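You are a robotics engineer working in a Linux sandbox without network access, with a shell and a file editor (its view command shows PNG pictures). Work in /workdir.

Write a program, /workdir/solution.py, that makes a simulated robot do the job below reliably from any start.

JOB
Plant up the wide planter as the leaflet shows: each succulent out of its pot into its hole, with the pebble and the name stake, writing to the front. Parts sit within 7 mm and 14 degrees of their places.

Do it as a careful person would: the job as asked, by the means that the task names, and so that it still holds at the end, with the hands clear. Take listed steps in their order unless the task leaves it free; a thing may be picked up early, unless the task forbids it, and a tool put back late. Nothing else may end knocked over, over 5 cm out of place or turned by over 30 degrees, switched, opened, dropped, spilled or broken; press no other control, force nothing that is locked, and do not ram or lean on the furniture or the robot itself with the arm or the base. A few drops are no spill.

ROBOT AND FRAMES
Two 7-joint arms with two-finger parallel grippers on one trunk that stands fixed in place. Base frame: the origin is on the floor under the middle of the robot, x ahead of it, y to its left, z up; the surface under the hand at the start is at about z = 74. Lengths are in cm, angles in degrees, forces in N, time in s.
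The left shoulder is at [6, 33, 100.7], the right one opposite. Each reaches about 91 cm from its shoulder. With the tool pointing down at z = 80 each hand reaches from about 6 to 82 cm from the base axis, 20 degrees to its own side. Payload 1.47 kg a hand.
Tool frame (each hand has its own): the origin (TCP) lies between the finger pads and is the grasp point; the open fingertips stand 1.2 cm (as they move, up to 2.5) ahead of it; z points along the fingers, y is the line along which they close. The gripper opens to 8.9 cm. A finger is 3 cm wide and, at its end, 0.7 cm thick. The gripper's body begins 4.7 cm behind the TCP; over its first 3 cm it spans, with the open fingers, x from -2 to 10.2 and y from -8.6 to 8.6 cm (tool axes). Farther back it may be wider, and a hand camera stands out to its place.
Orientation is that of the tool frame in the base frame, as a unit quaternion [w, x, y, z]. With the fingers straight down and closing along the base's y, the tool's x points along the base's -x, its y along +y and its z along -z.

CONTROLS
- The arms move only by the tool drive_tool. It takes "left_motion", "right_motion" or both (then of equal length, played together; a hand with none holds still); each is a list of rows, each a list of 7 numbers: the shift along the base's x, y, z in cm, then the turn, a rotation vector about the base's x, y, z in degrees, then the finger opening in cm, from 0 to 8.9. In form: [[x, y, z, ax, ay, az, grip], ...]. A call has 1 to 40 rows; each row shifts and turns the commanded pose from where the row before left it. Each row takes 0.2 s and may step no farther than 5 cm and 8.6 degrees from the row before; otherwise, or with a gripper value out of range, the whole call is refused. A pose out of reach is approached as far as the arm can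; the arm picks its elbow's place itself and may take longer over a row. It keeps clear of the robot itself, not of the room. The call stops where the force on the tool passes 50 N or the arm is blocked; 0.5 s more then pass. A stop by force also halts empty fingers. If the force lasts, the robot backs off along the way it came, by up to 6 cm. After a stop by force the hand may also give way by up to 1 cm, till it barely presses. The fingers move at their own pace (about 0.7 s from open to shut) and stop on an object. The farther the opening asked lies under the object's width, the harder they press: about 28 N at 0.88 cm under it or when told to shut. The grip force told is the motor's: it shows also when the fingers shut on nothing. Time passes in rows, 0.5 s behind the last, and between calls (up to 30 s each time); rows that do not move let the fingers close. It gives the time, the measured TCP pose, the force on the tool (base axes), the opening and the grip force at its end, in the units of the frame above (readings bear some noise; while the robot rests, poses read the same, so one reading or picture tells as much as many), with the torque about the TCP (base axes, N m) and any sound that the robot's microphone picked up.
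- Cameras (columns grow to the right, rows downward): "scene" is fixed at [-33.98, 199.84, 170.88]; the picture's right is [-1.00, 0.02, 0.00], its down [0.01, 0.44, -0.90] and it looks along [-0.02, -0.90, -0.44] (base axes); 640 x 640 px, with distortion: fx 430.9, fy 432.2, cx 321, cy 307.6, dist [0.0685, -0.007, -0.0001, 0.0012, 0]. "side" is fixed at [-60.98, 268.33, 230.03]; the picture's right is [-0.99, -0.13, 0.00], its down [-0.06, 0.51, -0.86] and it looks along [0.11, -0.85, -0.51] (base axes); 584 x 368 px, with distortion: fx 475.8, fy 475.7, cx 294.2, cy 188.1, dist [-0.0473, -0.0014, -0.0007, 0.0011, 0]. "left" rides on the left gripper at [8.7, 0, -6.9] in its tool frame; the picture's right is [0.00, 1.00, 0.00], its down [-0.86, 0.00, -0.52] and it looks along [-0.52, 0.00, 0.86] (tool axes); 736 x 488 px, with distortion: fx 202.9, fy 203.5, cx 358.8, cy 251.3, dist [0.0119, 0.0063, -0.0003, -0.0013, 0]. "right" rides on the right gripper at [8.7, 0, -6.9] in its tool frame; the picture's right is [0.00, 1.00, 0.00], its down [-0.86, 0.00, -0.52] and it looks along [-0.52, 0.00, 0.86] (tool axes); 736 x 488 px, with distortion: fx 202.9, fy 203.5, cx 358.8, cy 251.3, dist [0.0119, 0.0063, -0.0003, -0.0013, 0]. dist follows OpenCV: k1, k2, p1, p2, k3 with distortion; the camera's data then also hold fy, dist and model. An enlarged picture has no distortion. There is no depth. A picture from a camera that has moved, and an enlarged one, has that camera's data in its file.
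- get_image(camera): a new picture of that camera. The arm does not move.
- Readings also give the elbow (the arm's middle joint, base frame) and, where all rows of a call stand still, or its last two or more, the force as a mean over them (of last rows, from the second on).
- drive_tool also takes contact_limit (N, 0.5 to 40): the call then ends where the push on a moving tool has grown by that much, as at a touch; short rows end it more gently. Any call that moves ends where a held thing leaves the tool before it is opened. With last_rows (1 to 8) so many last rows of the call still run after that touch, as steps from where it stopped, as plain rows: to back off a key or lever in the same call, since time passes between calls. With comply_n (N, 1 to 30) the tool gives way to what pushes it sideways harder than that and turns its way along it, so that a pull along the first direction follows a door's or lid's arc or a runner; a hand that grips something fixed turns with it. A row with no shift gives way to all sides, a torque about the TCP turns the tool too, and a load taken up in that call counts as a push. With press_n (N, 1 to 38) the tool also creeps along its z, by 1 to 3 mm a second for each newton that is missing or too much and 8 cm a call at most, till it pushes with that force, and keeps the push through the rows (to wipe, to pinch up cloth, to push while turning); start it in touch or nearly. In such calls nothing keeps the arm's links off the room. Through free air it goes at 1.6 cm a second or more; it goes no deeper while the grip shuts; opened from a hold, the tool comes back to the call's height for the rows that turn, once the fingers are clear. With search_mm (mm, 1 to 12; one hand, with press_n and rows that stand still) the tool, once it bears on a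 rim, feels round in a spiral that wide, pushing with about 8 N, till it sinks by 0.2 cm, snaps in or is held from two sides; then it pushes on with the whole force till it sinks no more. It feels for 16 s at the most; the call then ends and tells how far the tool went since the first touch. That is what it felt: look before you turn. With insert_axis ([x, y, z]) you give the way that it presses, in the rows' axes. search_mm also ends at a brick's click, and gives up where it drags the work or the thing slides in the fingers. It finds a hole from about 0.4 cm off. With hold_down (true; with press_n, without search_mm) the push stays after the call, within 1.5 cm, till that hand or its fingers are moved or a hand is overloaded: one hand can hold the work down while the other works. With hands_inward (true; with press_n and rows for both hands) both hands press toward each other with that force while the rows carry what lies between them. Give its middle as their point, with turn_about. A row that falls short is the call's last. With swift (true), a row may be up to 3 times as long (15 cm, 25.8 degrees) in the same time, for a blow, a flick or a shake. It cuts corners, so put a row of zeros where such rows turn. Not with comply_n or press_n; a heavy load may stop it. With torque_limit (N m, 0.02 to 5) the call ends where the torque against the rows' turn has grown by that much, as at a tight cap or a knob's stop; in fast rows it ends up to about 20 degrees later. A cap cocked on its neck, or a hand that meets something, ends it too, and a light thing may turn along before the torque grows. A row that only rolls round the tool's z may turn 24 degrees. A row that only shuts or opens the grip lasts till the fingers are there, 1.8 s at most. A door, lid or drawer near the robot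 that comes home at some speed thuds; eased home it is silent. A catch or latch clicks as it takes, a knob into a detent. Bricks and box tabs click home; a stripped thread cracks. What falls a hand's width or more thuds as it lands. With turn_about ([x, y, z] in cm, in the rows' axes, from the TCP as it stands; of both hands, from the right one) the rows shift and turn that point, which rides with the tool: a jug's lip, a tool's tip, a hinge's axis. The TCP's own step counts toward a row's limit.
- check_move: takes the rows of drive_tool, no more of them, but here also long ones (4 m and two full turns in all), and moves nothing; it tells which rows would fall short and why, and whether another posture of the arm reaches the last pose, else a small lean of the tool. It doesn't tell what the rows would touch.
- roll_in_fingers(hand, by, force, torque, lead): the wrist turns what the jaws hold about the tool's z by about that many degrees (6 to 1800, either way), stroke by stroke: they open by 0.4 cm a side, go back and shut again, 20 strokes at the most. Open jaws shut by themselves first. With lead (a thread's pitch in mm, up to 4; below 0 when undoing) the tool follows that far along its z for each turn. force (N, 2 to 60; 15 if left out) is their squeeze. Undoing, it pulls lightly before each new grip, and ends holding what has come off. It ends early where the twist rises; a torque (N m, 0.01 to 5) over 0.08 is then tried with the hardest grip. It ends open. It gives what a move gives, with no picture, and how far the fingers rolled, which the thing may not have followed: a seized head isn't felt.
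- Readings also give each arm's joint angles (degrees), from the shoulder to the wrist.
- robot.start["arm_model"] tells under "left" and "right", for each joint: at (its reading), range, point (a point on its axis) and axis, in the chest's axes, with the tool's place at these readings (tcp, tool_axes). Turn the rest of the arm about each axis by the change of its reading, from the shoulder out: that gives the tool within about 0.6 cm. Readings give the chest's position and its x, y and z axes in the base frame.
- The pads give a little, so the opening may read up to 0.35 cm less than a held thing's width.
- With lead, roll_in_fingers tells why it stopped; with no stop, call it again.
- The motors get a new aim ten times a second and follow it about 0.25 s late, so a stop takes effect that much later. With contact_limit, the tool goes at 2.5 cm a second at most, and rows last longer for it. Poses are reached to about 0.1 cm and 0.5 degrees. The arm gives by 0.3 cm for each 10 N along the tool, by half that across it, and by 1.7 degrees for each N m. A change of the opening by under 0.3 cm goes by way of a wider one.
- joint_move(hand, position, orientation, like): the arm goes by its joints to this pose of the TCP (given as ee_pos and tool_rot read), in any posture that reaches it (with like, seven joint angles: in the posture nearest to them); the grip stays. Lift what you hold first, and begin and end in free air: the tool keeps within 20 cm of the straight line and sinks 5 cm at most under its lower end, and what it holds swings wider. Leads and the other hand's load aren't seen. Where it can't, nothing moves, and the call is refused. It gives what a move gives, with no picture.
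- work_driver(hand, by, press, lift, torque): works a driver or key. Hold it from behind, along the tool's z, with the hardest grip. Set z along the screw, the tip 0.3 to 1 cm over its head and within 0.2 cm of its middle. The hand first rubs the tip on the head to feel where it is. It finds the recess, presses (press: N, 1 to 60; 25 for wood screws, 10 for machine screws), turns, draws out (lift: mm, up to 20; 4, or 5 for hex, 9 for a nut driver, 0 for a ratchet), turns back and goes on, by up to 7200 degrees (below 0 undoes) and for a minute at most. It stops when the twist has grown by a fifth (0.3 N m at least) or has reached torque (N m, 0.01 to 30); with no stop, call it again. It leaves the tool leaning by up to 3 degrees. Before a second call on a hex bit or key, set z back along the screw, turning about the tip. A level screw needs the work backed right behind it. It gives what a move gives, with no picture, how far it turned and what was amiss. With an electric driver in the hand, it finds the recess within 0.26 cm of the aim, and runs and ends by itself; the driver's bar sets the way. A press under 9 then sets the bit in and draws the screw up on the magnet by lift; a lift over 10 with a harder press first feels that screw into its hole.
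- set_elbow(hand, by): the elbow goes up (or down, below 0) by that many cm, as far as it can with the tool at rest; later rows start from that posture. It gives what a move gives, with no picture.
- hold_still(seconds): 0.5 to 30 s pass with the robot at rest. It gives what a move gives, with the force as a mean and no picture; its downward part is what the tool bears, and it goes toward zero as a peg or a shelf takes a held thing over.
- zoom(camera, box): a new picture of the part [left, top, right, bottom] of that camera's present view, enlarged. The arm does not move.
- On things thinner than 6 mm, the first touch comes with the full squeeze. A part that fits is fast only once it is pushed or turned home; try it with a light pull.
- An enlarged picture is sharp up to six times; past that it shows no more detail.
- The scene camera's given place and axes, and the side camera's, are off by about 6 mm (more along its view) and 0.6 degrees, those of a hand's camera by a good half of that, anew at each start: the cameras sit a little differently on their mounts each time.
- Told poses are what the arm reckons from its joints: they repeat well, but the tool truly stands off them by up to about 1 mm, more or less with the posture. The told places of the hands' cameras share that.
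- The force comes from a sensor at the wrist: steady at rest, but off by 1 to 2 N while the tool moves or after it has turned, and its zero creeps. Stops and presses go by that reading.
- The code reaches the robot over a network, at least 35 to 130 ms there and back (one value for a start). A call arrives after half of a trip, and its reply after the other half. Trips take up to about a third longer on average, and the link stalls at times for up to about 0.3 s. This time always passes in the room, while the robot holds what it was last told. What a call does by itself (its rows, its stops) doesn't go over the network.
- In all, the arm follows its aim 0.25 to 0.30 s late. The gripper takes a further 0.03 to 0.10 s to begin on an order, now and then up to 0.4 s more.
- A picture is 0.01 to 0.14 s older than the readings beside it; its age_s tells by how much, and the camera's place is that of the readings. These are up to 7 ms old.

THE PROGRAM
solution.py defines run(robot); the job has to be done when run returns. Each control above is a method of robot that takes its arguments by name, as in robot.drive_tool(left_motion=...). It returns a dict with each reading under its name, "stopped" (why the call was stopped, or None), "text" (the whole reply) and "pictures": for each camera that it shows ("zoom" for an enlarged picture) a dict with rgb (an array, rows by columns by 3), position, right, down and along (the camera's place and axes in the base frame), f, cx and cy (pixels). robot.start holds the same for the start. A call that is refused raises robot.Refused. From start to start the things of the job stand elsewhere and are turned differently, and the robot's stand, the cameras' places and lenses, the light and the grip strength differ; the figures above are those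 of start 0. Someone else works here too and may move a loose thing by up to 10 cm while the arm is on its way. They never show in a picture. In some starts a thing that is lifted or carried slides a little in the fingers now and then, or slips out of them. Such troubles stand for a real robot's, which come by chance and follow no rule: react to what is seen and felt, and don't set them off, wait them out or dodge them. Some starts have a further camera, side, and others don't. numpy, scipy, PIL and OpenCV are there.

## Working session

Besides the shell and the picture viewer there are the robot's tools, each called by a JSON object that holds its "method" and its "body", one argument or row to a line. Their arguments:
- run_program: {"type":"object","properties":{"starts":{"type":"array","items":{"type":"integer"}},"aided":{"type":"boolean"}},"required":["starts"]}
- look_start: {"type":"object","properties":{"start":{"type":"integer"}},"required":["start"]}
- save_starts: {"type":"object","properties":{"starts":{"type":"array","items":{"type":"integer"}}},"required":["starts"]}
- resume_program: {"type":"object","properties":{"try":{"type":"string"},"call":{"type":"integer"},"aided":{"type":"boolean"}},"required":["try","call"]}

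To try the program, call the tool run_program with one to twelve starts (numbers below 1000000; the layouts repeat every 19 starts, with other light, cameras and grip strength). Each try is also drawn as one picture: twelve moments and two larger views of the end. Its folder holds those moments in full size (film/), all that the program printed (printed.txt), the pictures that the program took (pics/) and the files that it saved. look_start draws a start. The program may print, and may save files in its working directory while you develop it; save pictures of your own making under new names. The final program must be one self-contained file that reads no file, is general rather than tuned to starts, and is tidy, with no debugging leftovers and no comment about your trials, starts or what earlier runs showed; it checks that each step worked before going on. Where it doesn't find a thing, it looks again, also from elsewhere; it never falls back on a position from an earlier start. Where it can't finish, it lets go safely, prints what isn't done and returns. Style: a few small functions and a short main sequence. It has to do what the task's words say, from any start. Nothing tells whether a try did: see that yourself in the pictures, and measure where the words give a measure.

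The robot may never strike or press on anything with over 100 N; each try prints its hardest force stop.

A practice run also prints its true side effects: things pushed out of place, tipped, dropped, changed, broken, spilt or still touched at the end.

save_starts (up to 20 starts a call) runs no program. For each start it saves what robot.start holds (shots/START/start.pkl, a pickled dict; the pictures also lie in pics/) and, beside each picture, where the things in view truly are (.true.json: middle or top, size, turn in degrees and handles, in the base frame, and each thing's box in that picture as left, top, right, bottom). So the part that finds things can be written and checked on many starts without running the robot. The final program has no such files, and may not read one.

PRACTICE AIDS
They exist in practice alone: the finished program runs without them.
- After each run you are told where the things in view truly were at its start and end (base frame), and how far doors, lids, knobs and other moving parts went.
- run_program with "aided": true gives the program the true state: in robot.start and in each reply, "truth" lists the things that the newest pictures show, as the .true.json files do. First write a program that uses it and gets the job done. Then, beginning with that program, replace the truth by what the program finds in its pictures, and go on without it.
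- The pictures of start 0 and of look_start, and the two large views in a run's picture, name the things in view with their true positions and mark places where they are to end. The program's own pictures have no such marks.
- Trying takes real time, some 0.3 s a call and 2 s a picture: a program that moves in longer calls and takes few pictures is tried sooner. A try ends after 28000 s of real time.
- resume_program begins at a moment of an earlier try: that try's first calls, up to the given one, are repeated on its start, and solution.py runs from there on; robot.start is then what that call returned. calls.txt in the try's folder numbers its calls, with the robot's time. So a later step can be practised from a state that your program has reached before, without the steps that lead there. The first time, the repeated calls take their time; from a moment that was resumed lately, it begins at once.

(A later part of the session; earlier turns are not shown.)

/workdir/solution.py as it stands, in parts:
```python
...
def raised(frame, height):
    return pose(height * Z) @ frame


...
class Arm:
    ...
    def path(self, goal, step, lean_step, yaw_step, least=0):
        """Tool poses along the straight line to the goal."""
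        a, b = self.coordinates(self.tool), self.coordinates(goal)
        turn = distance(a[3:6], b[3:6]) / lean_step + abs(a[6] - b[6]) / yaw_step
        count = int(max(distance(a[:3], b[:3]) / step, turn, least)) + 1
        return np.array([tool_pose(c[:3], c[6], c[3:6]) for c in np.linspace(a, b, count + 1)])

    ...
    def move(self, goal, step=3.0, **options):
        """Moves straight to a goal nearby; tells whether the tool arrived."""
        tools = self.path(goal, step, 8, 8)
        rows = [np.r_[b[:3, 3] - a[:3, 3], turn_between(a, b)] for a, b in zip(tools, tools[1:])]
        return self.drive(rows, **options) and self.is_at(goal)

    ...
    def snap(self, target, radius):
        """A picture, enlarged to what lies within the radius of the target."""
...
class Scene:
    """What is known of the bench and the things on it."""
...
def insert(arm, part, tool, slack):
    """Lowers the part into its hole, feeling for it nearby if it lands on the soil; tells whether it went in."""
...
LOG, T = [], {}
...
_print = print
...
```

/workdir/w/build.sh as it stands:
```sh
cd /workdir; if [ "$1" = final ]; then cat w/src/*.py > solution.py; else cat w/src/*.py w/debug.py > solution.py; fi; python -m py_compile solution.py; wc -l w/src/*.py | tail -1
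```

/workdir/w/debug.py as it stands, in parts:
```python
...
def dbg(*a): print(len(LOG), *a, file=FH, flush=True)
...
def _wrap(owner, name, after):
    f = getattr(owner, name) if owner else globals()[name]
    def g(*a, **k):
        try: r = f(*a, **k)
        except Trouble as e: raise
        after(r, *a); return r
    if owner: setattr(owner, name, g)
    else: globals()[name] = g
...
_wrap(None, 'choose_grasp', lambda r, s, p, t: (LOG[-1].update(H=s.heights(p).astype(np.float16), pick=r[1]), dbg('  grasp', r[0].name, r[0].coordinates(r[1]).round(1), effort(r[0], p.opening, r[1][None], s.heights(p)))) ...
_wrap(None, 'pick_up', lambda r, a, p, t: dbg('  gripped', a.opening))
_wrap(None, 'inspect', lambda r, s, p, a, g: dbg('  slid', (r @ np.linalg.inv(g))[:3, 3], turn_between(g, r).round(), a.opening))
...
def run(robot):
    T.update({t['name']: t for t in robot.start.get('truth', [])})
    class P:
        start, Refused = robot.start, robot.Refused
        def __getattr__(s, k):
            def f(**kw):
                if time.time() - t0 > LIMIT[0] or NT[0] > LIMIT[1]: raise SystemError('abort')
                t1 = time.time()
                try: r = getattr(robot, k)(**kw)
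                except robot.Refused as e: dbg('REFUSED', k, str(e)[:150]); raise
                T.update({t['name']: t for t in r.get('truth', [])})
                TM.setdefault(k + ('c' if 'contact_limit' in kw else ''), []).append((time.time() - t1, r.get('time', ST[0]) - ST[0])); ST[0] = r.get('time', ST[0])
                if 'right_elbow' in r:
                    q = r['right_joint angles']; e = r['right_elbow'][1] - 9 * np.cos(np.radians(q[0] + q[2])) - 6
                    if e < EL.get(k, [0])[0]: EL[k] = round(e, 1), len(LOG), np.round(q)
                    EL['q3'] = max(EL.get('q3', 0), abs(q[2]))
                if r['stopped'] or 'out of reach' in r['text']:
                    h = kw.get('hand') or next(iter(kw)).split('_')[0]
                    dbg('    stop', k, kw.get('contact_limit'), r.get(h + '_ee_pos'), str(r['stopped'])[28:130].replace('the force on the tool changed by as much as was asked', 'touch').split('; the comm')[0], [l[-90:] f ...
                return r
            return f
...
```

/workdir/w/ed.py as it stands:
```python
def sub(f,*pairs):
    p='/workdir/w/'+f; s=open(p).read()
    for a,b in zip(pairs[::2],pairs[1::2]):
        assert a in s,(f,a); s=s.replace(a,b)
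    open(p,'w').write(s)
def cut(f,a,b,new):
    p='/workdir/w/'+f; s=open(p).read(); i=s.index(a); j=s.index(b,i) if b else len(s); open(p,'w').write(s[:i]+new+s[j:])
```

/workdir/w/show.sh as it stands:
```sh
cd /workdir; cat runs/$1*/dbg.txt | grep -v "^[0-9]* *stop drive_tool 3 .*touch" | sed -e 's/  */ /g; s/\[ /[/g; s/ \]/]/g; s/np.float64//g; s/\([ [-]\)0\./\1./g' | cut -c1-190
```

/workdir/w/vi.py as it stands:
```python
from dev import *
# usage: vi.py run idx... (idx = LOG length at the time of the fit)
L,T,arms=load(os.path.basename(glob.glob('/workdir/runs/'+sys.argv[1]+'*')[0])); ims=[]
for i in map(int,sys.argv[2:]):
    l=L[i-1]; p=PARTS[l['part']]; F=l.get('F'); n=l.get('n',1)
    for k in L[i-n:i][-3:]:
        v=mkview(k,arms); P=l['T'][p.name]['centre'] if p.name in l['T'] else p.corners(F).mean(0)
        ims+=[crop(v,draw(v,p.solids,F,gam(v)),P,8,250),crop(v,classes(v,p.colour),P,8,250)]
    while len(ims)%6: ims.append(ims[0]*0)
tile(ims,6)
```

View /tmp/m.png

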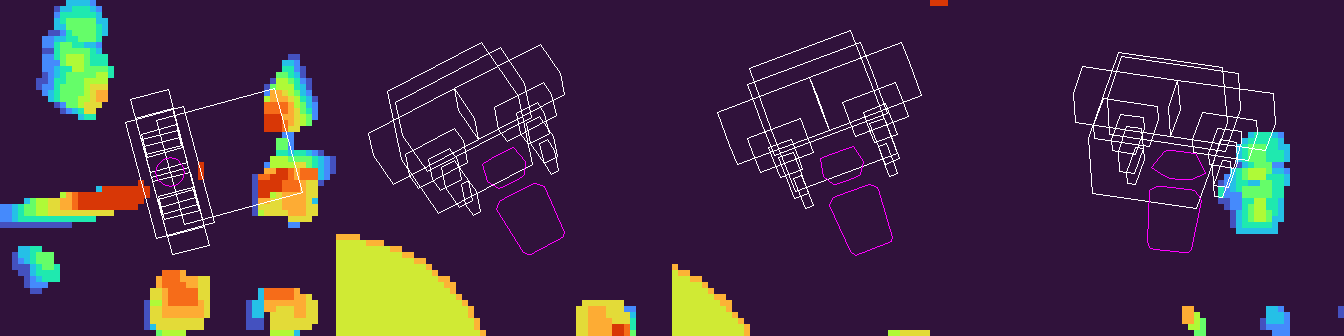

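{"method": "run_program", "body": {
  "starts": [5],
  "aided": true
}}

```text
start 5: the program ran to its end; ended at 1001 s after 515 calls; force stops 0; side effects: none; picture: runs/019_start5/film.png
truly, at the start (base frame, cm): white ghost plant middle [63.8, 41.4, 79.4], turned -88.0 degrees; coppertone sedum middle [45.2, 35.2, 78.2], turned -56.0 degrees; purple aeonium middle [71.3, 40.3, 78.2], turned 112.0 degrees; dwarf aloe middle [49.9, 22.5, 76.2], turned -107.0 degrees; pink echeveria middle [44.5, -36.7, 76.2], turned 30.0 degrees; blue chalk senecio middle [61.3, -37.0, 78.5], turned -104.0 degrees; golden sedum middle [55.6, -7.5, 78.6], turned 98.0 degrees; name stake middle [55.2, -29.5, 79.7], turned -90.0 degrees; river pebble middle [55.9, -24.4, 76.0], turned 167.0 degrees; dwarf aloe nursery pot middle [55.3, 31.9, 77.8], turned -88.0 degrees; golden sedum nursery pot middle [55.0, -14.5, 77.8], turned -90.0 degrees; wide planter middle [59.5, 8.5, 77.9], turned -90.0 degrees; purple aeonium nursery pot middle [54.9, 40.9, 77.8], turned -88.0 degrees; three-pot board middle [59.5, -21.5, 75.7], turned -90.0 degrees; pink echeveria nursery pot middle [64.0, -14.5, 77.8], turned -90.0 degrees; blue chalk senecio nursery pot middle [64.0, -23.5, 77.8], turned -90.0 degrees
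truly, at the end (base frame, cm): white ghost plant middle [59.2, 1.1, 80.4], turned 2.0 degrees; coppertone sedum middle [53.0, 4.7, 80.4], turned -91.0 degrees; purple aeonium middle [65.9, 4.8, 80.4], turned 88.0 degrees; dwarf aloe middle [59.6, 8.5, 80.8], turned 1.0 degrees; pink echeveria middle [53.1, 11.9, 80.4], turned 179.0 degrees; blue chalk senecio middle [66.0, 12.1, 80.7], turned 1.0 degrees; golden sedum middle [59.5, 15.7, 80.4], turned -90.0 degrees; name stake middle [70.2, 8.6, 82.4], turned -90.0 degrees; river pebble middle [48.9, 8.5, 81.2], turned -149.0 degrees; purple aeonium nursery pot middle [54.9, 40.9, 77.8], turned -88.0 degrees; dwarf aloe nursery pot middle [55.3, 31.9, 77.8], turned -88.0 degrees; four-pot board middle [59.6, 36.5, 75.1], turned -88.0 degrees; white ghost plant nursery pot middle [63.9, 41.2, 77.8], turned -86.0 degrees; coppertone sedum nursery pot middle [64.2, 32.2, 77.8], turned -88.0 degrees; golden sedum nursery pot middle [55.0, -14.5, 77.8], turned -90.0 degrees; three-pot board middle [59.5, -21.5, 75.7], turned -90.0 degrees
dwarf aloe: the fingers did not get hold of it
dwarf aloe: the fingers did not get hold of it
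dwarf aloe: the fingers met something
dwarf aloe: the fingers did not get hold of it
dwarf aloe: the fingers did not get hold of it
All parts are in place.
```

```bash
cd /workdir; sh w/show.sh 019
```

```text
6 survey ends [(69.5), (-53.0)] [array([.99, 1. , .96]), array([1.01, 1. , .95])]
14 rim .95
14 planter [59.5 8.46] .06 [59.5, 8.5, 77.9]
 like 5.2 like 5.218 PURPLE [71.4 40.5 80.8] err [.13 .23 -.07] tilt 2/0 yaw 2 1.8
18 grasp left [71.2 40.5 81.6 1.8 -11.5 . 188.8] [.11]
 cover .75 19 gripped 5.07
19 goal [66. 4.9 83.9 -2.7 -9.7 . 164.9] [.08]
20 rim .94
20 insert True [.05 .03 .02] [.4 -.3 -.2]
22 seated purple True [.12 .23 .19] [.8] [76.2, 84.5]
 like 4.8 like 4.826 BLUE C [61.4 -37. 80.8] err [.09 -.01 -.03] tilt 1/0 yaw -1 1.8
26 grasp right [61.2 -36.8 81.7 -14.3 -15. . 135.1] [.53]
 cover .65 27 gripped 4.32
27 goal [66. 11.9 83.9 17.3 -9.9 . 240.] [.9]
28 rim .78
28 insert True [.04 .09 .02] [. .1 .2]
30 seated blue c True [-.22 .02 .36] [.8] [76.2, 85.2]
 like 3.5 like 3.534 WHITE [63.9 41.2 81.9] err [.15 -.21 -.05] tilt 0/0 yaw 0 1.05
34 grasp left [63.9 41.2 83.2 . . -. 92.4] [.]
 cover .63 35 gripped 4.45
35 goal [59.5 1.2 84.3 .1 -.4 . 180.1] [.02]
36 rim .86
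36 insert True [.1 -.06 -.04] [. . .4]
38 seated white True [-.02 -.09 .28] [.8] [76.2, 84.6]
 like 7.3 like 7.342 DWARF [49.5 20.5 76.6] err [.2 .05 .13] tilt 83/86 yaw 1 1.8
42 grasp left [51. 25.7 77.5 -2.8 -2.2 . 73.5] [.16]
 cover .69 43 gripped 4.0
43 goal [37.4 12.4 77.8 .5 -.5 . 59.7] [9.73]
 like 7.6 like 7.647 DWARF [34.5 7.7 76.3] err [-.03 -.23 -.08] tilt 85/86 yaw -1 1.8
47 grasp right [34.2 7.1 77.2 46.2 -30. . 241.1] [3.39]
 cover .75 48 PRINT dwarf aloe: the fingers did not get hold of it
 like 7.7 like 7.752 DWARF [34.7 7.7 76.4] err [.02 -.18 -.02] tilt 84/86 yaw -1 1.8
52 grasp right [34.3 7.2 77.3 45.7 -29.7 . 240.8] [3.31]
 cover .75 53 PRINT dwarf aloe: the fingers did not get hold of it
 like 7.6 like 7.657 DWARF [34.8 7.8 76.5] err [-.02 -.15 -.02] tilt 83/86 yaw 25 1.8
57 grasp left [34.8 7.3 77.2 40.3 -.3 . 46.6] [7.16]
 cover .66 58 stop drive_tool 3 [34.82, 7.23, 78.01] : touch 
58 PRINT dwarf aloe: the fingers met something
 like 7.6 like 7.662 DWARF [34.8 7.8 76.4] err [-.03 -.13 -.02] tilt 83/86 yaw -0 1.8
62 grasp left [36.4 10.6 77.6 9.5 -9.8 . 59.] [.37]
 cover .68 63 gripped 4.32
63 goal [37.8 17. 77.9 13.8 -8. . 59.8] [9.81]
 like 7.8 like 7.867 DWARF [36.4 14.4 76.5] err [-.03 -.15 -.02] tilt 82/86 yaw -0 1.8
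67 grasp right [36.1 13.8 77.4 44.6 -26.2 . 241.5] [2.8]
 cover .75 68 PRINT dwarf aloe: the fingers did not get hold of it
 like 7.8 like 7.872 DWARF [36.5 14.5 76.4] err [-.03 -.14 -.03] tilt 83/86 yaw -1 1.8
72 grasp right [36.1 13.9 77.3 45.9 -27.1 . 240.3] [2.93]
 cover .75 73 PRINT dwarf aloe: the fingers did not get hold of it
 like 7.7 like 7.777 DWARF [36.6 14.6 76.3] err [-. -.12 -.12] tilt 84/86 yaw -0 1.8
77 grasp right [38.4 17.7 77.5 -.6 .2 . 239.7] [.]
 cover .69 78 gripped 4.24
78 goal [38.1 -10.9 77.9 -.9 -.5 . 119.8] [9.68]
 like 11.7 like 11.782 DWARF [36.3 -7.9 76.4] err [-.04 -.03 .] tilt 85/86 yaw 5 1.8
82 grasp right [36.1 -7.5 77.4 -38.9 -22.5 . 300.8] [1.71]
 cover .65 83 gripped 4.29
83 goal [58.5 8.5 83.6 .2 -40.4 . 180.2] [2.1]
84 rim 1.00
84 insert True [.03 -.01 -.06] [-.1 . .3]
86 seated dwarf True [.3 . .26] [.78] [76.2, 85.4]
 like 6.0 like 6.090 GOLDEN [55.4 -6.6 81.] err [-.13 .02 -.1] tilt 19/18 yaw 0 1.8
90 grasp left [55.3 -6.5 81.7 -8.6 -3.5 . 83.4] [.7]
 cover .72 91 gripped 4.37
91 goal [59.5 15.9 83.8 -9.8 2.8 . 255.1] [.62]
92 rim .81
92 insert True [.05 .03 -.05] [.2 -.3 .3]
94 seated golden True [.22 -.26 .19] [.82] [76.2, 84.6]
 like .0 like 1.5 like 1.598 writing .0234
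98 NAME S [55.4 -29.6 83.3] err [-.02 -.07 .] tilt 3/3 yaw -0 1.8
98 grasp right [55. -29.6 84.4 -.1 -26.7 . 179.9] [1.72]
 cover .90 99 gripped 4.39
99 goal [69.8 8.4 87.1 .1 -29.9 . 180.] [1.32]
100 rim .97
100 insert True [.02 .04 .02] [-.1 -.3 .8]
102 seated name s True [-. -.21 .03] [.97 .92] [77.5, 87.3]
102 writing .0115
 like 2.1 like 2.1106 RIVER [55.8 -24.4 76.1] err [-.07 -.04 .09] tilt 0/0 yaw 13 1.8
106 grasp right [55.8 -24.4 77.8 . . -. 135.] [.29]
 cover .93 107 gripped 2.39
107 goal [48.9 8.5 83. .4 .2 -. 180.5] [1.47]
108 rim .90
108 insert True [.01 . .2] [. . .3]
110 seated river True [.01 -.02 .09] [.89] [80.1, 82.3]
 like 5.1 like 5.1114 COPPER [45.1 34.8 80.8] err [-.1 -.33 .02] tilt 1/0 yaw 2 1.8
114 grasp left [45.1 34.8 81.6 .6 -.4 . 201.5] [.]
 cover .56 115 gripped 4.29
115 goal [53. 4.8 83.8 -. .1 . 165.3] [.]
116 rim .86
116 insert True [.06 .06 .08] [-.2 .2 .2]
118 seated copper True [.09 -.25 .21] [.75] [76.2, 84.6]
 like 10.3 like 10.3122 PINK E [42.4 -38.1 76.7] err [.18 -.16 .15] tilt 82/82 yaw 9 1.8
122 grasp right [42.1 -38.3 77.6 10. -20. . 209.9] [1.98]
 cover .72 123 gripped 5.28
123 goal [52. 12.1 83.5 .3 -59.8 . 360.1] [5.75]
124 rim .68
124 insert True [-. .03 .16] [.4 .1 .2]
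126 seated pink e True [.02 -.04 .28] [.88] [76.2, 84.5]
130 rim .86
130 seated purple True [. .17 -.06] [.83] [76.2, 84.5]
130 seated blue c True [-.11 -.07 .04] [.81] [76.2, 85.2]
130 seated white True [-.05 -.15 -.01] [.82] [76.2, 84.6]
130 seated dwarf True [.18 -.13 .39] [.8] [76.2, 85.4]
130 seated golden True [.07 -.32 .1] [.82] [76.2, 84.6]
130 seated name s True [-.06 .01 .1] [.98 .88] [77.6, 87.2]
130 writing .0905
130 seated river True [.04 .03 .07] [.95] [80.1, 82.3]
130 seated copper True [-.03 -.31 .16] [.78] [76.2, 84.6]
130 seated pink e True [.08 .03 .23] [.87] [76.2, 84.5]
130 PRINT All parts are in place.
130 real 1310 cpu 123 {'joint_move': (229, array([514., 537.])), 'zoom': (130, array([190., .])), 'drive_tool': (90, array([209., 213.])), 'drive_toolc': (66, array([277., 252.]))}
130 elbow {'joint_move': ((-53.7), 0, array([59., -21., -31., 116., -11., 82., -149.])), 'q3': 30.7, 'drive_tool': ((-52.5), 78, array([48., -31., 2., 153., 9., 58., 131.]))}
```

View /workdir/runs/019_start5/film.png

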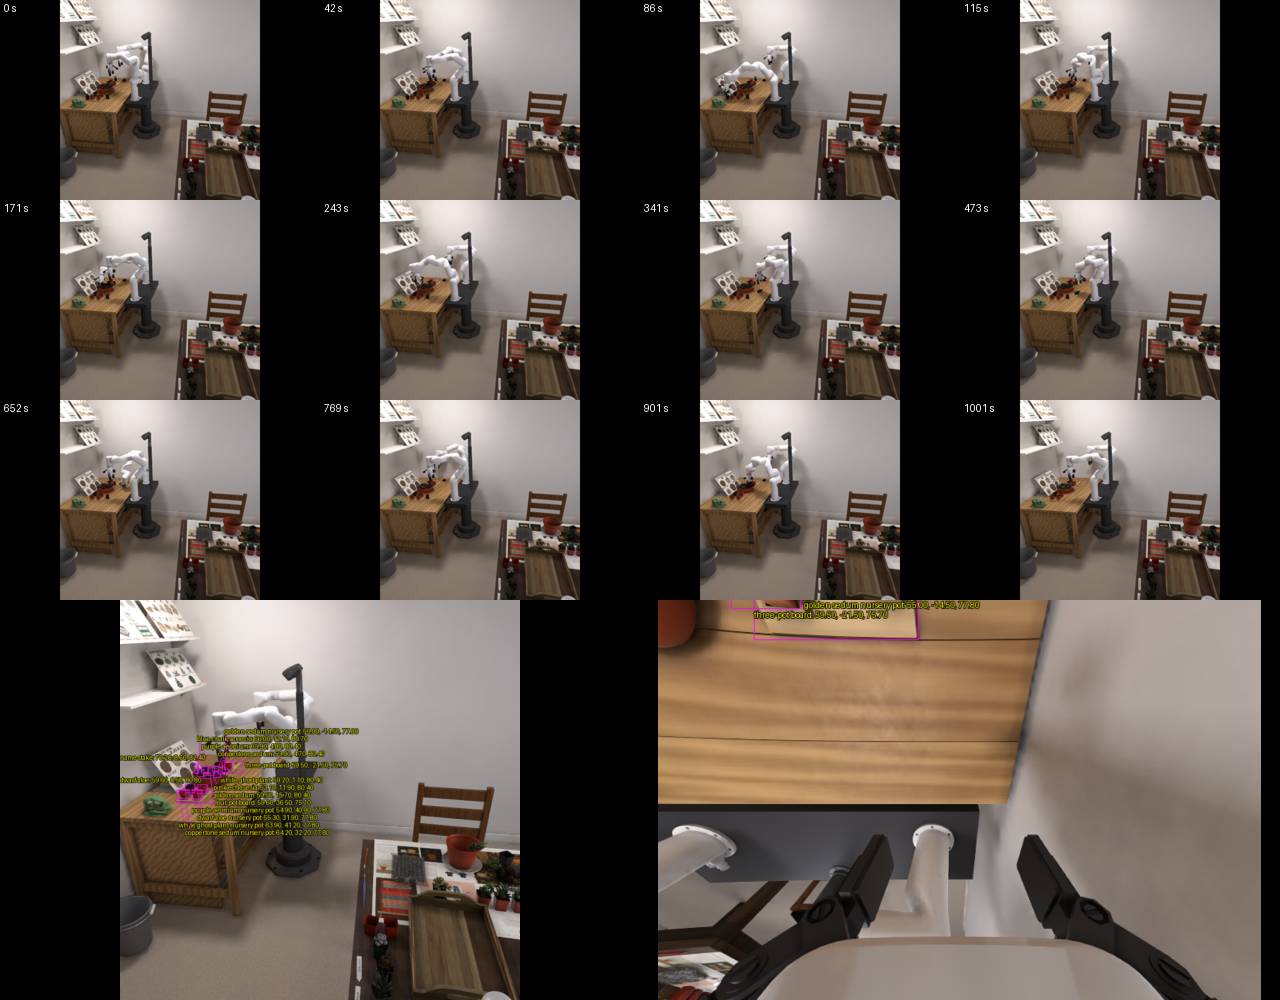

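```bash
cd /workdir; ls runs/019_start5; sed -n 150,215p runs/019_start5/calls.txt | cut -c1-200; cd w; python vi.py 019 47 48 67 68 82 83
```

```text
calls.txt
dbg.txt
film
film.png
log.pkl
pics
printed.txt
solution.py
150 294.8 s zoom
151 296.3 s joint_move
152 296.4 s zoom
153 298.7 s joint_move
154 298.9 s zoom
155 306.4 s joint_move
156 308.7 s joint_move
157 310.6 s drive_tool
158 311.8 s joint_move
159 313.0 s joint_move
160 314.4 s joint_move
161 315.8 s joint_move
162 317.2 s joint_move
163 317.4 s zoom
164 323.2 s drive_tool
165 325.2 s drive_tool
166 326.5 s drive_tool
167 327.5 s drive_tool
168 330.2 s drive_tool
169 331.7 s joint_move
170 333.1 s joint_move
171 334.4 s joint_move
172 335.7 s joint_move
173 336.9 s joint_move
174 340.5 s joint_move
175 340.6 s zoom
176 343.3 s joint_move
177 345.4 s joint_move
178 345.5 s zoom
179 347.0 s joint_move
180 347.2 s zoom
181 348.7 s joint_move
182 348.8 s zoom
183 356.0 s joint_move
184 357.6 s joint_move
185 358.6 s drive_tool
186 359.9 s joint_move
187 361.1 s joint_move
188 362.5 s joint_move
189 363.9 s joint_move
190 365.3 s joint_move
191 365.4 s zoom
192 371.2 s drive_tool
193 373.4 s drive_tool
194 374.6 s drive_tool
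195 375.7 s drive_tool
196 378.4 s drive_tool
197 379.8 s joint_move
198 381.2 s joint_move
199 382.6 s joint_move
200 383.8 s joint_move
201 385.0 s joint_move
202 388.6 s joint_move
203 388.7 s zoom
204 391.5 s joint_move
205 393.6 s joint_move
206 393.7 s zoom
207 395.2 s joint_move
208 395.3 s zoom
209 397.6 s joint_move
210 397.7 s zoom
211 403.5 s drive_tool
212 405.8 s joint_move
213 405.9 s zoom
214 412.4 s drive_tool
215 414.3 s drive_tool
```

View /tmp/m.png

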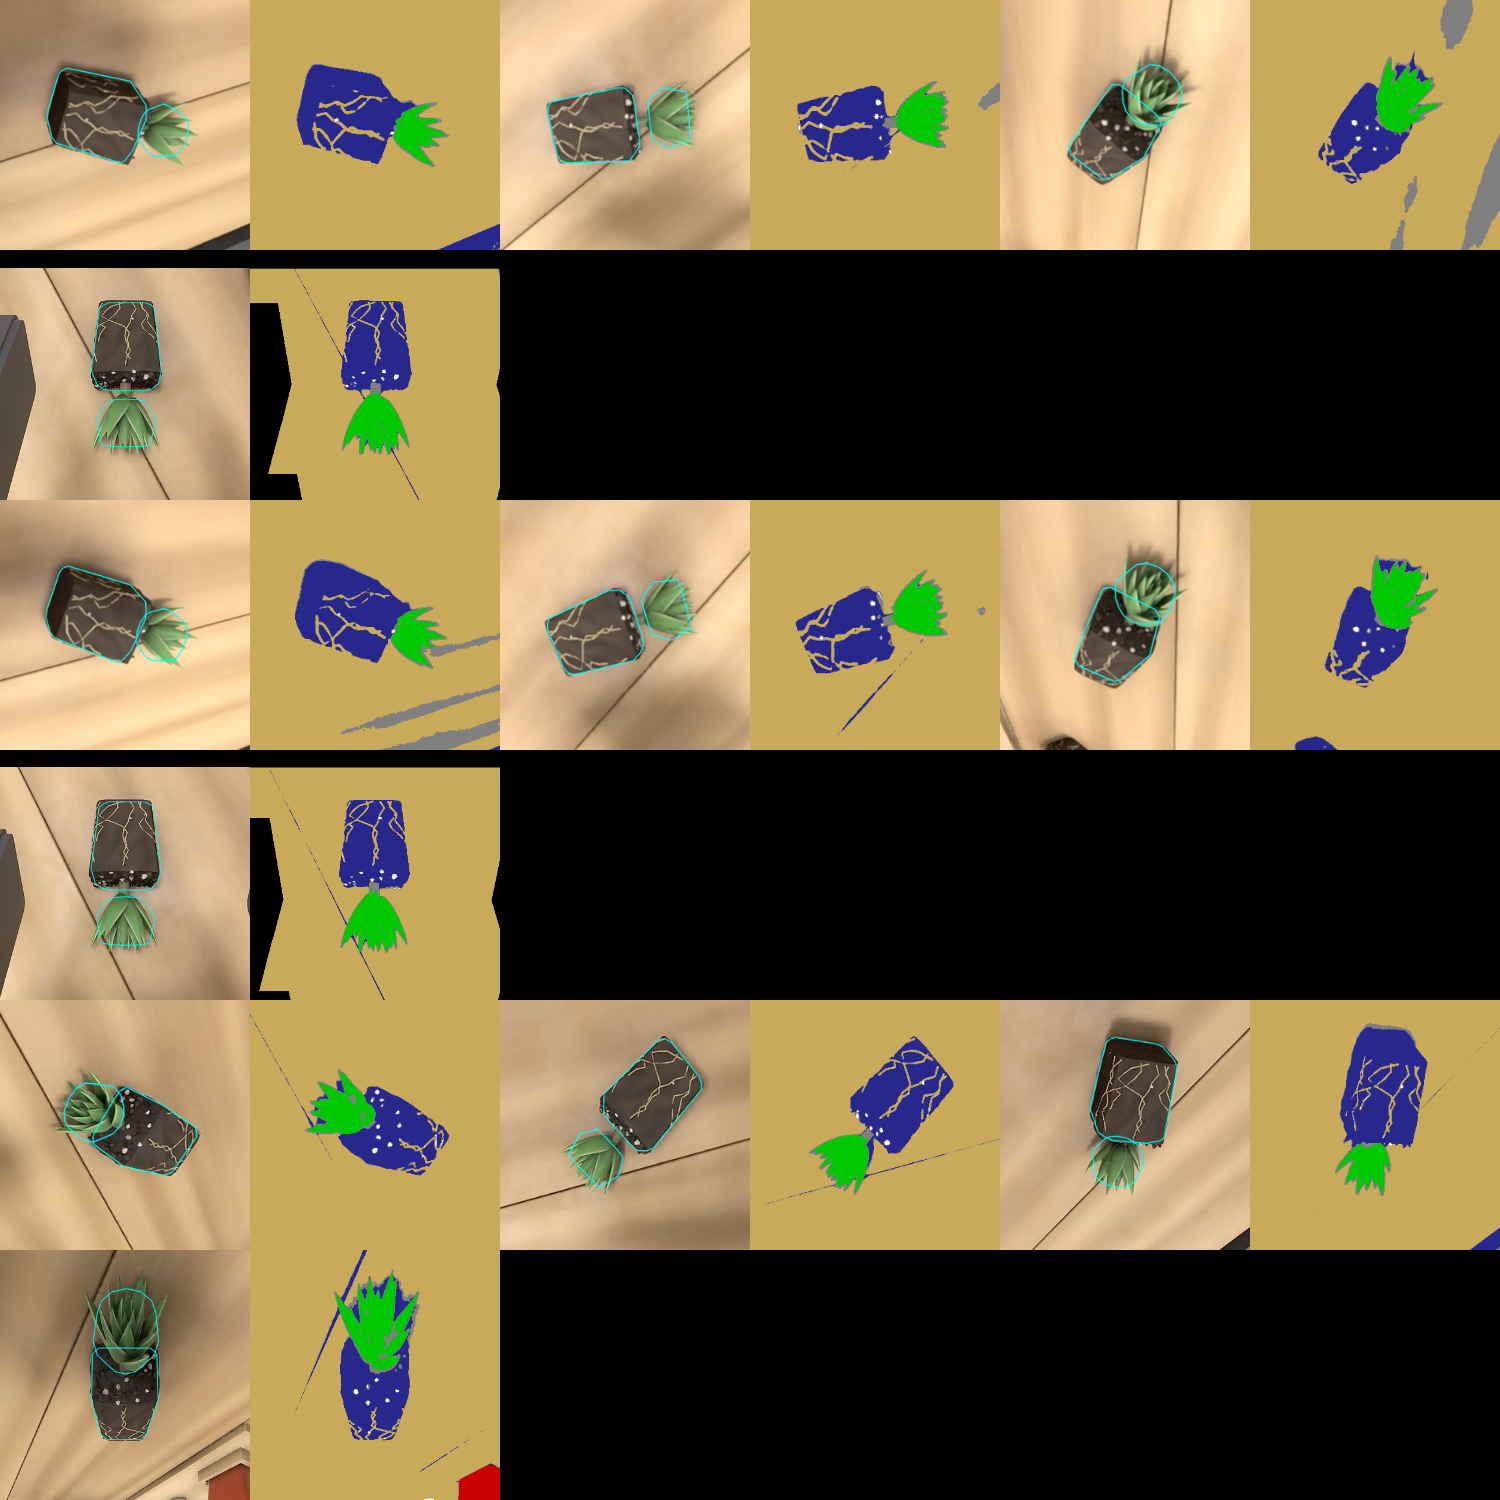

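```bash
cd /workdir; cat > w/exp2.py <<'E'

def _run(robot):
    scene = Scene(robot)
    l, r = scene.arms
    _print(r.opening, r.force, robot.start['right_finger_force'], r.tool[:3,3])
    r.grip = 0
    r.snap(r.tool[:3,3], 6); _print(T.get('dwarf aloe'))
    r.move(raised(r.tool, 15), 1.5); r.snap(r.tool[:3,3], 6); _print(r.opening, T.get('dwarf aloe'))
E
sh w/build.sh; cat w/exp2.py >> solution.py
```

```text
 1035 total
```

{"method": "resume_program", "body": {
  "try": "019_start5",
  "call": 166,
  "aided": true
}}

```text
start 5: the program crashed; ended at 327 s after 0 calls; force stops 0; side effects: bowl aloe is still touched; picture: runs/020_start5/film.png
truly, at the start (base frame, cm): white ghost plant middle [63.8, 41.4, 79.4], turned -88.0 degrees; coppertone sedum middle [45.2, 35.2, 78.2], turned -56.0 degrees; purple aeonium middle [71.3, 40.3, 78.2], turned 112.0 degrees; dwarf aloe middle [49.9, 22.5, 76.2], turned -107.0 degrees; pink echeveria middle [44.5, -36.7, 76.2], turned 30.0 degrees; blue chalk senecio middle [61.3, -37.0, 78.5], turned -104.0 degrees; golden sedum middle [55.6, -7.5, 78.6], turned 98.0 degrees; name stake middle [55.2, -29.5, 79.7], turned -90.0 degrees; river pebble middle [55.9, -24.4, 76.0], turned 167.0 degrees; dwarf aloe nursery pot middle [55.3, 31.9, 77.8], turned -88.0 degrees; golden sedum nursery pot middle [55.0, -14.5, 77.8], turned -90.0 degrees; wide planter middle [59.5, 8.5, 77.9], turned -90.0 degrees; purple aeonium nursery pot middle [54.9, 40.9, 77.8], turned -88.0 degrees; three-pot board middle [59.5, -21.5, 75.7], turned -90.0 degrees; pink echeveria nursery pot middle [64.0, -14.5, 77.8], turned -90.0 degrees; blue chalk senecio nursery pot middle [64.0, -23.5, 77.8], turned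 -90.0 degrees
truly, at the end (base frame, cm): white ghost plant middle [59.2, 1.1, 80.4], turned 2.0 degrees; coppertone sedum middle [45.2, 35.2, 78.2], turned -56.0 degrees; purple aeonium middle [65.9, 4.8, 80.4], turned 88.0 degrees; dwarf aloe middle [35.9, 9.7, 76.2], turned -147.0 degrees; pink echeveria middle [44.5, -36.7, 76.2], turned 30.0 degrees; blue chalk senecio middle [66.0, 12.1, 80.7], turned 1.0 degrees; golden sedum middle [55.6, -7.5, 78.6], turned 98.0 degrees; name stake middle [55.2, -29.5, 79.7], turned -90.0 degrees; river pebble middle [55.9, -24.4, 76.0], turned 167.0 degrees; wide planter middle [59.5, 8.5, 77.9], turned -90.0 degrees; golden sedum nursery pot middle [55.0, -14.5, 77.8], turned -90.0 degrees; dwarf aloe nursery pot middle [55.3, 31.9, 77.8], turned -88.0 degrees; purple aeonium nursery pot middle [54.9, 40.9, 77.8], turned -88.0 degrees; pink echeveria nursery pot middle [64.0, -14.5, 77.8], turned -90.0 degrees; three-pot board middle [59.5, -21.5, 75.7], turned -90.0 degrees; four-pot board middle [59.6, 36.5, 75.1], turned -88.0 degrees
Traceback (most recent call last):
  File "solution.py", line 1108, in run
    try: _run(P())
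         ~~~~^^^^^
  File "solution.py", line 1116, in _run
    scene = Scene(robot)
  File "solution.py", line 1051, in g
    try: r = f(*a, **k)
             ~^^^^^^^^^
  File "solution.py", line 683, in __init__
    self.arms = left, right = Arm(robot, "left"), Arm(robot, "right")
                              ~~~^^^^^^^^^^^^^^^
  File "solution.py", line 180, in __init__
    self.lens = robot.start["pictures"][name]
                ~~~~~~~~~~~~~~~~~~~~~~~^^^^^^
KeyError: 'left'

During handling of the above exception, another exception occurred:

Traceback (most recent call last):
  File "solution.py", line 1111, in run
    s = SC[0]; dbg('elbow', EL)
        ~~^^^
IndexError: list index out of range
```

```bash
cd /workdir; python - <<'E'
import sys; sys.path.insert(0,'w')
from ed import *
sub('debug.py',"""    class P:
""","""    for n in ('left', 'right'):
        if n not in robot.start.setdefault('pictures', {}): robot.start['pictures'][n] = robot.get_image(camera=n)['pictures'][n]
    class P:
""","""_wrap(None, 'pick_up', lambda r, a, p, t: dbg('  gripped', a.opening))""","""_wrap(Arm, 'set_grip', lambda r, a, g: g == 0 and dbg('  gripped', a.opening))""")
E
sh w/build.sh; cat w/exp2.py >> solution.py
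```

```text
 1035 total
```

{"method": "resume_program", "body": {
  "try": "019_start5",
  "call": 166,
  "aided": true
}}

```text
start 5: the program ran to its end; ended at 330 s after 5 calls; force stops 0; side effects: bowl aloe is still touched; picture: runs/021_start5/film.png
truly, at the start (base frame, cm): white ghost plant middle [63.8, 41.4, 79.4], turned -88.0 degrees; coppertone sedum middle [45.2, 35.2, 78.2], turned -56.0 degrees; purple aeonium middle [71.3, 40.3, 78.2], turned 112.0 degrees; dwarf aloe middle [49.9, 22.5, 76.2], turned -107.0 degrees; pink echeveria middle [44.5, -36.7, 76.2], turned 30.0 degrees; blue chalk senecio middle [61.3, -37.0, 78.5], turned -104.0 degrees; golden sedum middle [55.6, -7.5, 78.6], turned 98.0 degrees; name stake middle [55.2, -29.5, 79.7], turned -90.0 degrees; river pebble middle [55.9, -24.4, 76.0], turned 167.0 degrees; dwarf aloe nursery pot middle [55.3, 31.9, 77.8], turned -88.0 degrees; golden sedum nursery pot middle [55.0, -14.5, 77.8], turned -90.0 degrees; wide planter middle [59.5, 8.5, 77.9], turned -90.0 degrees; purple aeonium nursery pot middle [54.9, 40.9, 77.8], turned -88.0 degrees; three-pot board middle [59.5, -21.5, 75.7], turned -90.0 degrees; pink echeveria nursery pot middle [64.0, -14.5, 77.8], turned -90.0 degrees; blue chalk senecio nursery pot middle [64.0, -23.5, 77.8], turned -90.0 degrees
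truly, at the end (base frame, cm): white ghost plant middle [59.2, 1.1, 80.4], turned 2.0 degrees; coppertone sedum middle [45.2, 35.2, 78.2], turned -56.0 degrees; purple aeonium middle [65.9, 4.8, 80.4], turned 88.0 degrees; dwarf aloe middle [35.9, 9.8, 90.7], turned 176.0 degrees; pink echeveria middle [44.5, -36.7, 76.2], turned 30.0 degrees; blue chalk senecio middle [66.0, 12.1, 80.7], turned 1.0 degrees; golden sedum middle [55.6, -7.5, 78.6], turned 98.0 degrees; name stake middle [55.2, -29.5, 79.7], turned -90.0 degrees; river pebble middle [55.9, -24.4, 76.0], turned 167.0 degrees; wide planter middle [59.5, 8.5, 77.9], turned -90.0 degrees; golden sedum nursery pot middle [55.0, -14.5, 77.8], turned -90.0 degrees; dwarf aloe nursery pot middle [55.3, 31.9, 77.8], turned -88.0 degrees; purple aeonium nursery pot middle [54.9, 40.9, 77.8], turned -88.0 degrees; pink echeveria nursery pot middle [64.0, -14.5, 77.8], turned -90.0 degrees; four-pot board middle [59.6, 36.5, 75.1], turned -88.0 degrees; coppertone sedum nursery pot middle [64.2, 32.2, 77.8], turned -88.0 degrees
3.48 [0.2 0.1 2.1] 28.1 [34.21  7.17 77.32]
{'name': 'dwarf aloe', 'centre': [35.9, 9.7, 76.2], 'size': [4.9, 4.3, 9.2], 'yaw': -147.0, 'tilt': 86, 'foot_top_z': [73.4, 79.0]}
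3.2 {'name': 'dwarf aloe', 'centre': [35.8, 9.8, 90.7], 'size': [4.9, 4.3, 9.2], 'yaw': 176.0, 'tilt': 86, 'foot_top_z': [87.5, 93.8]}
```

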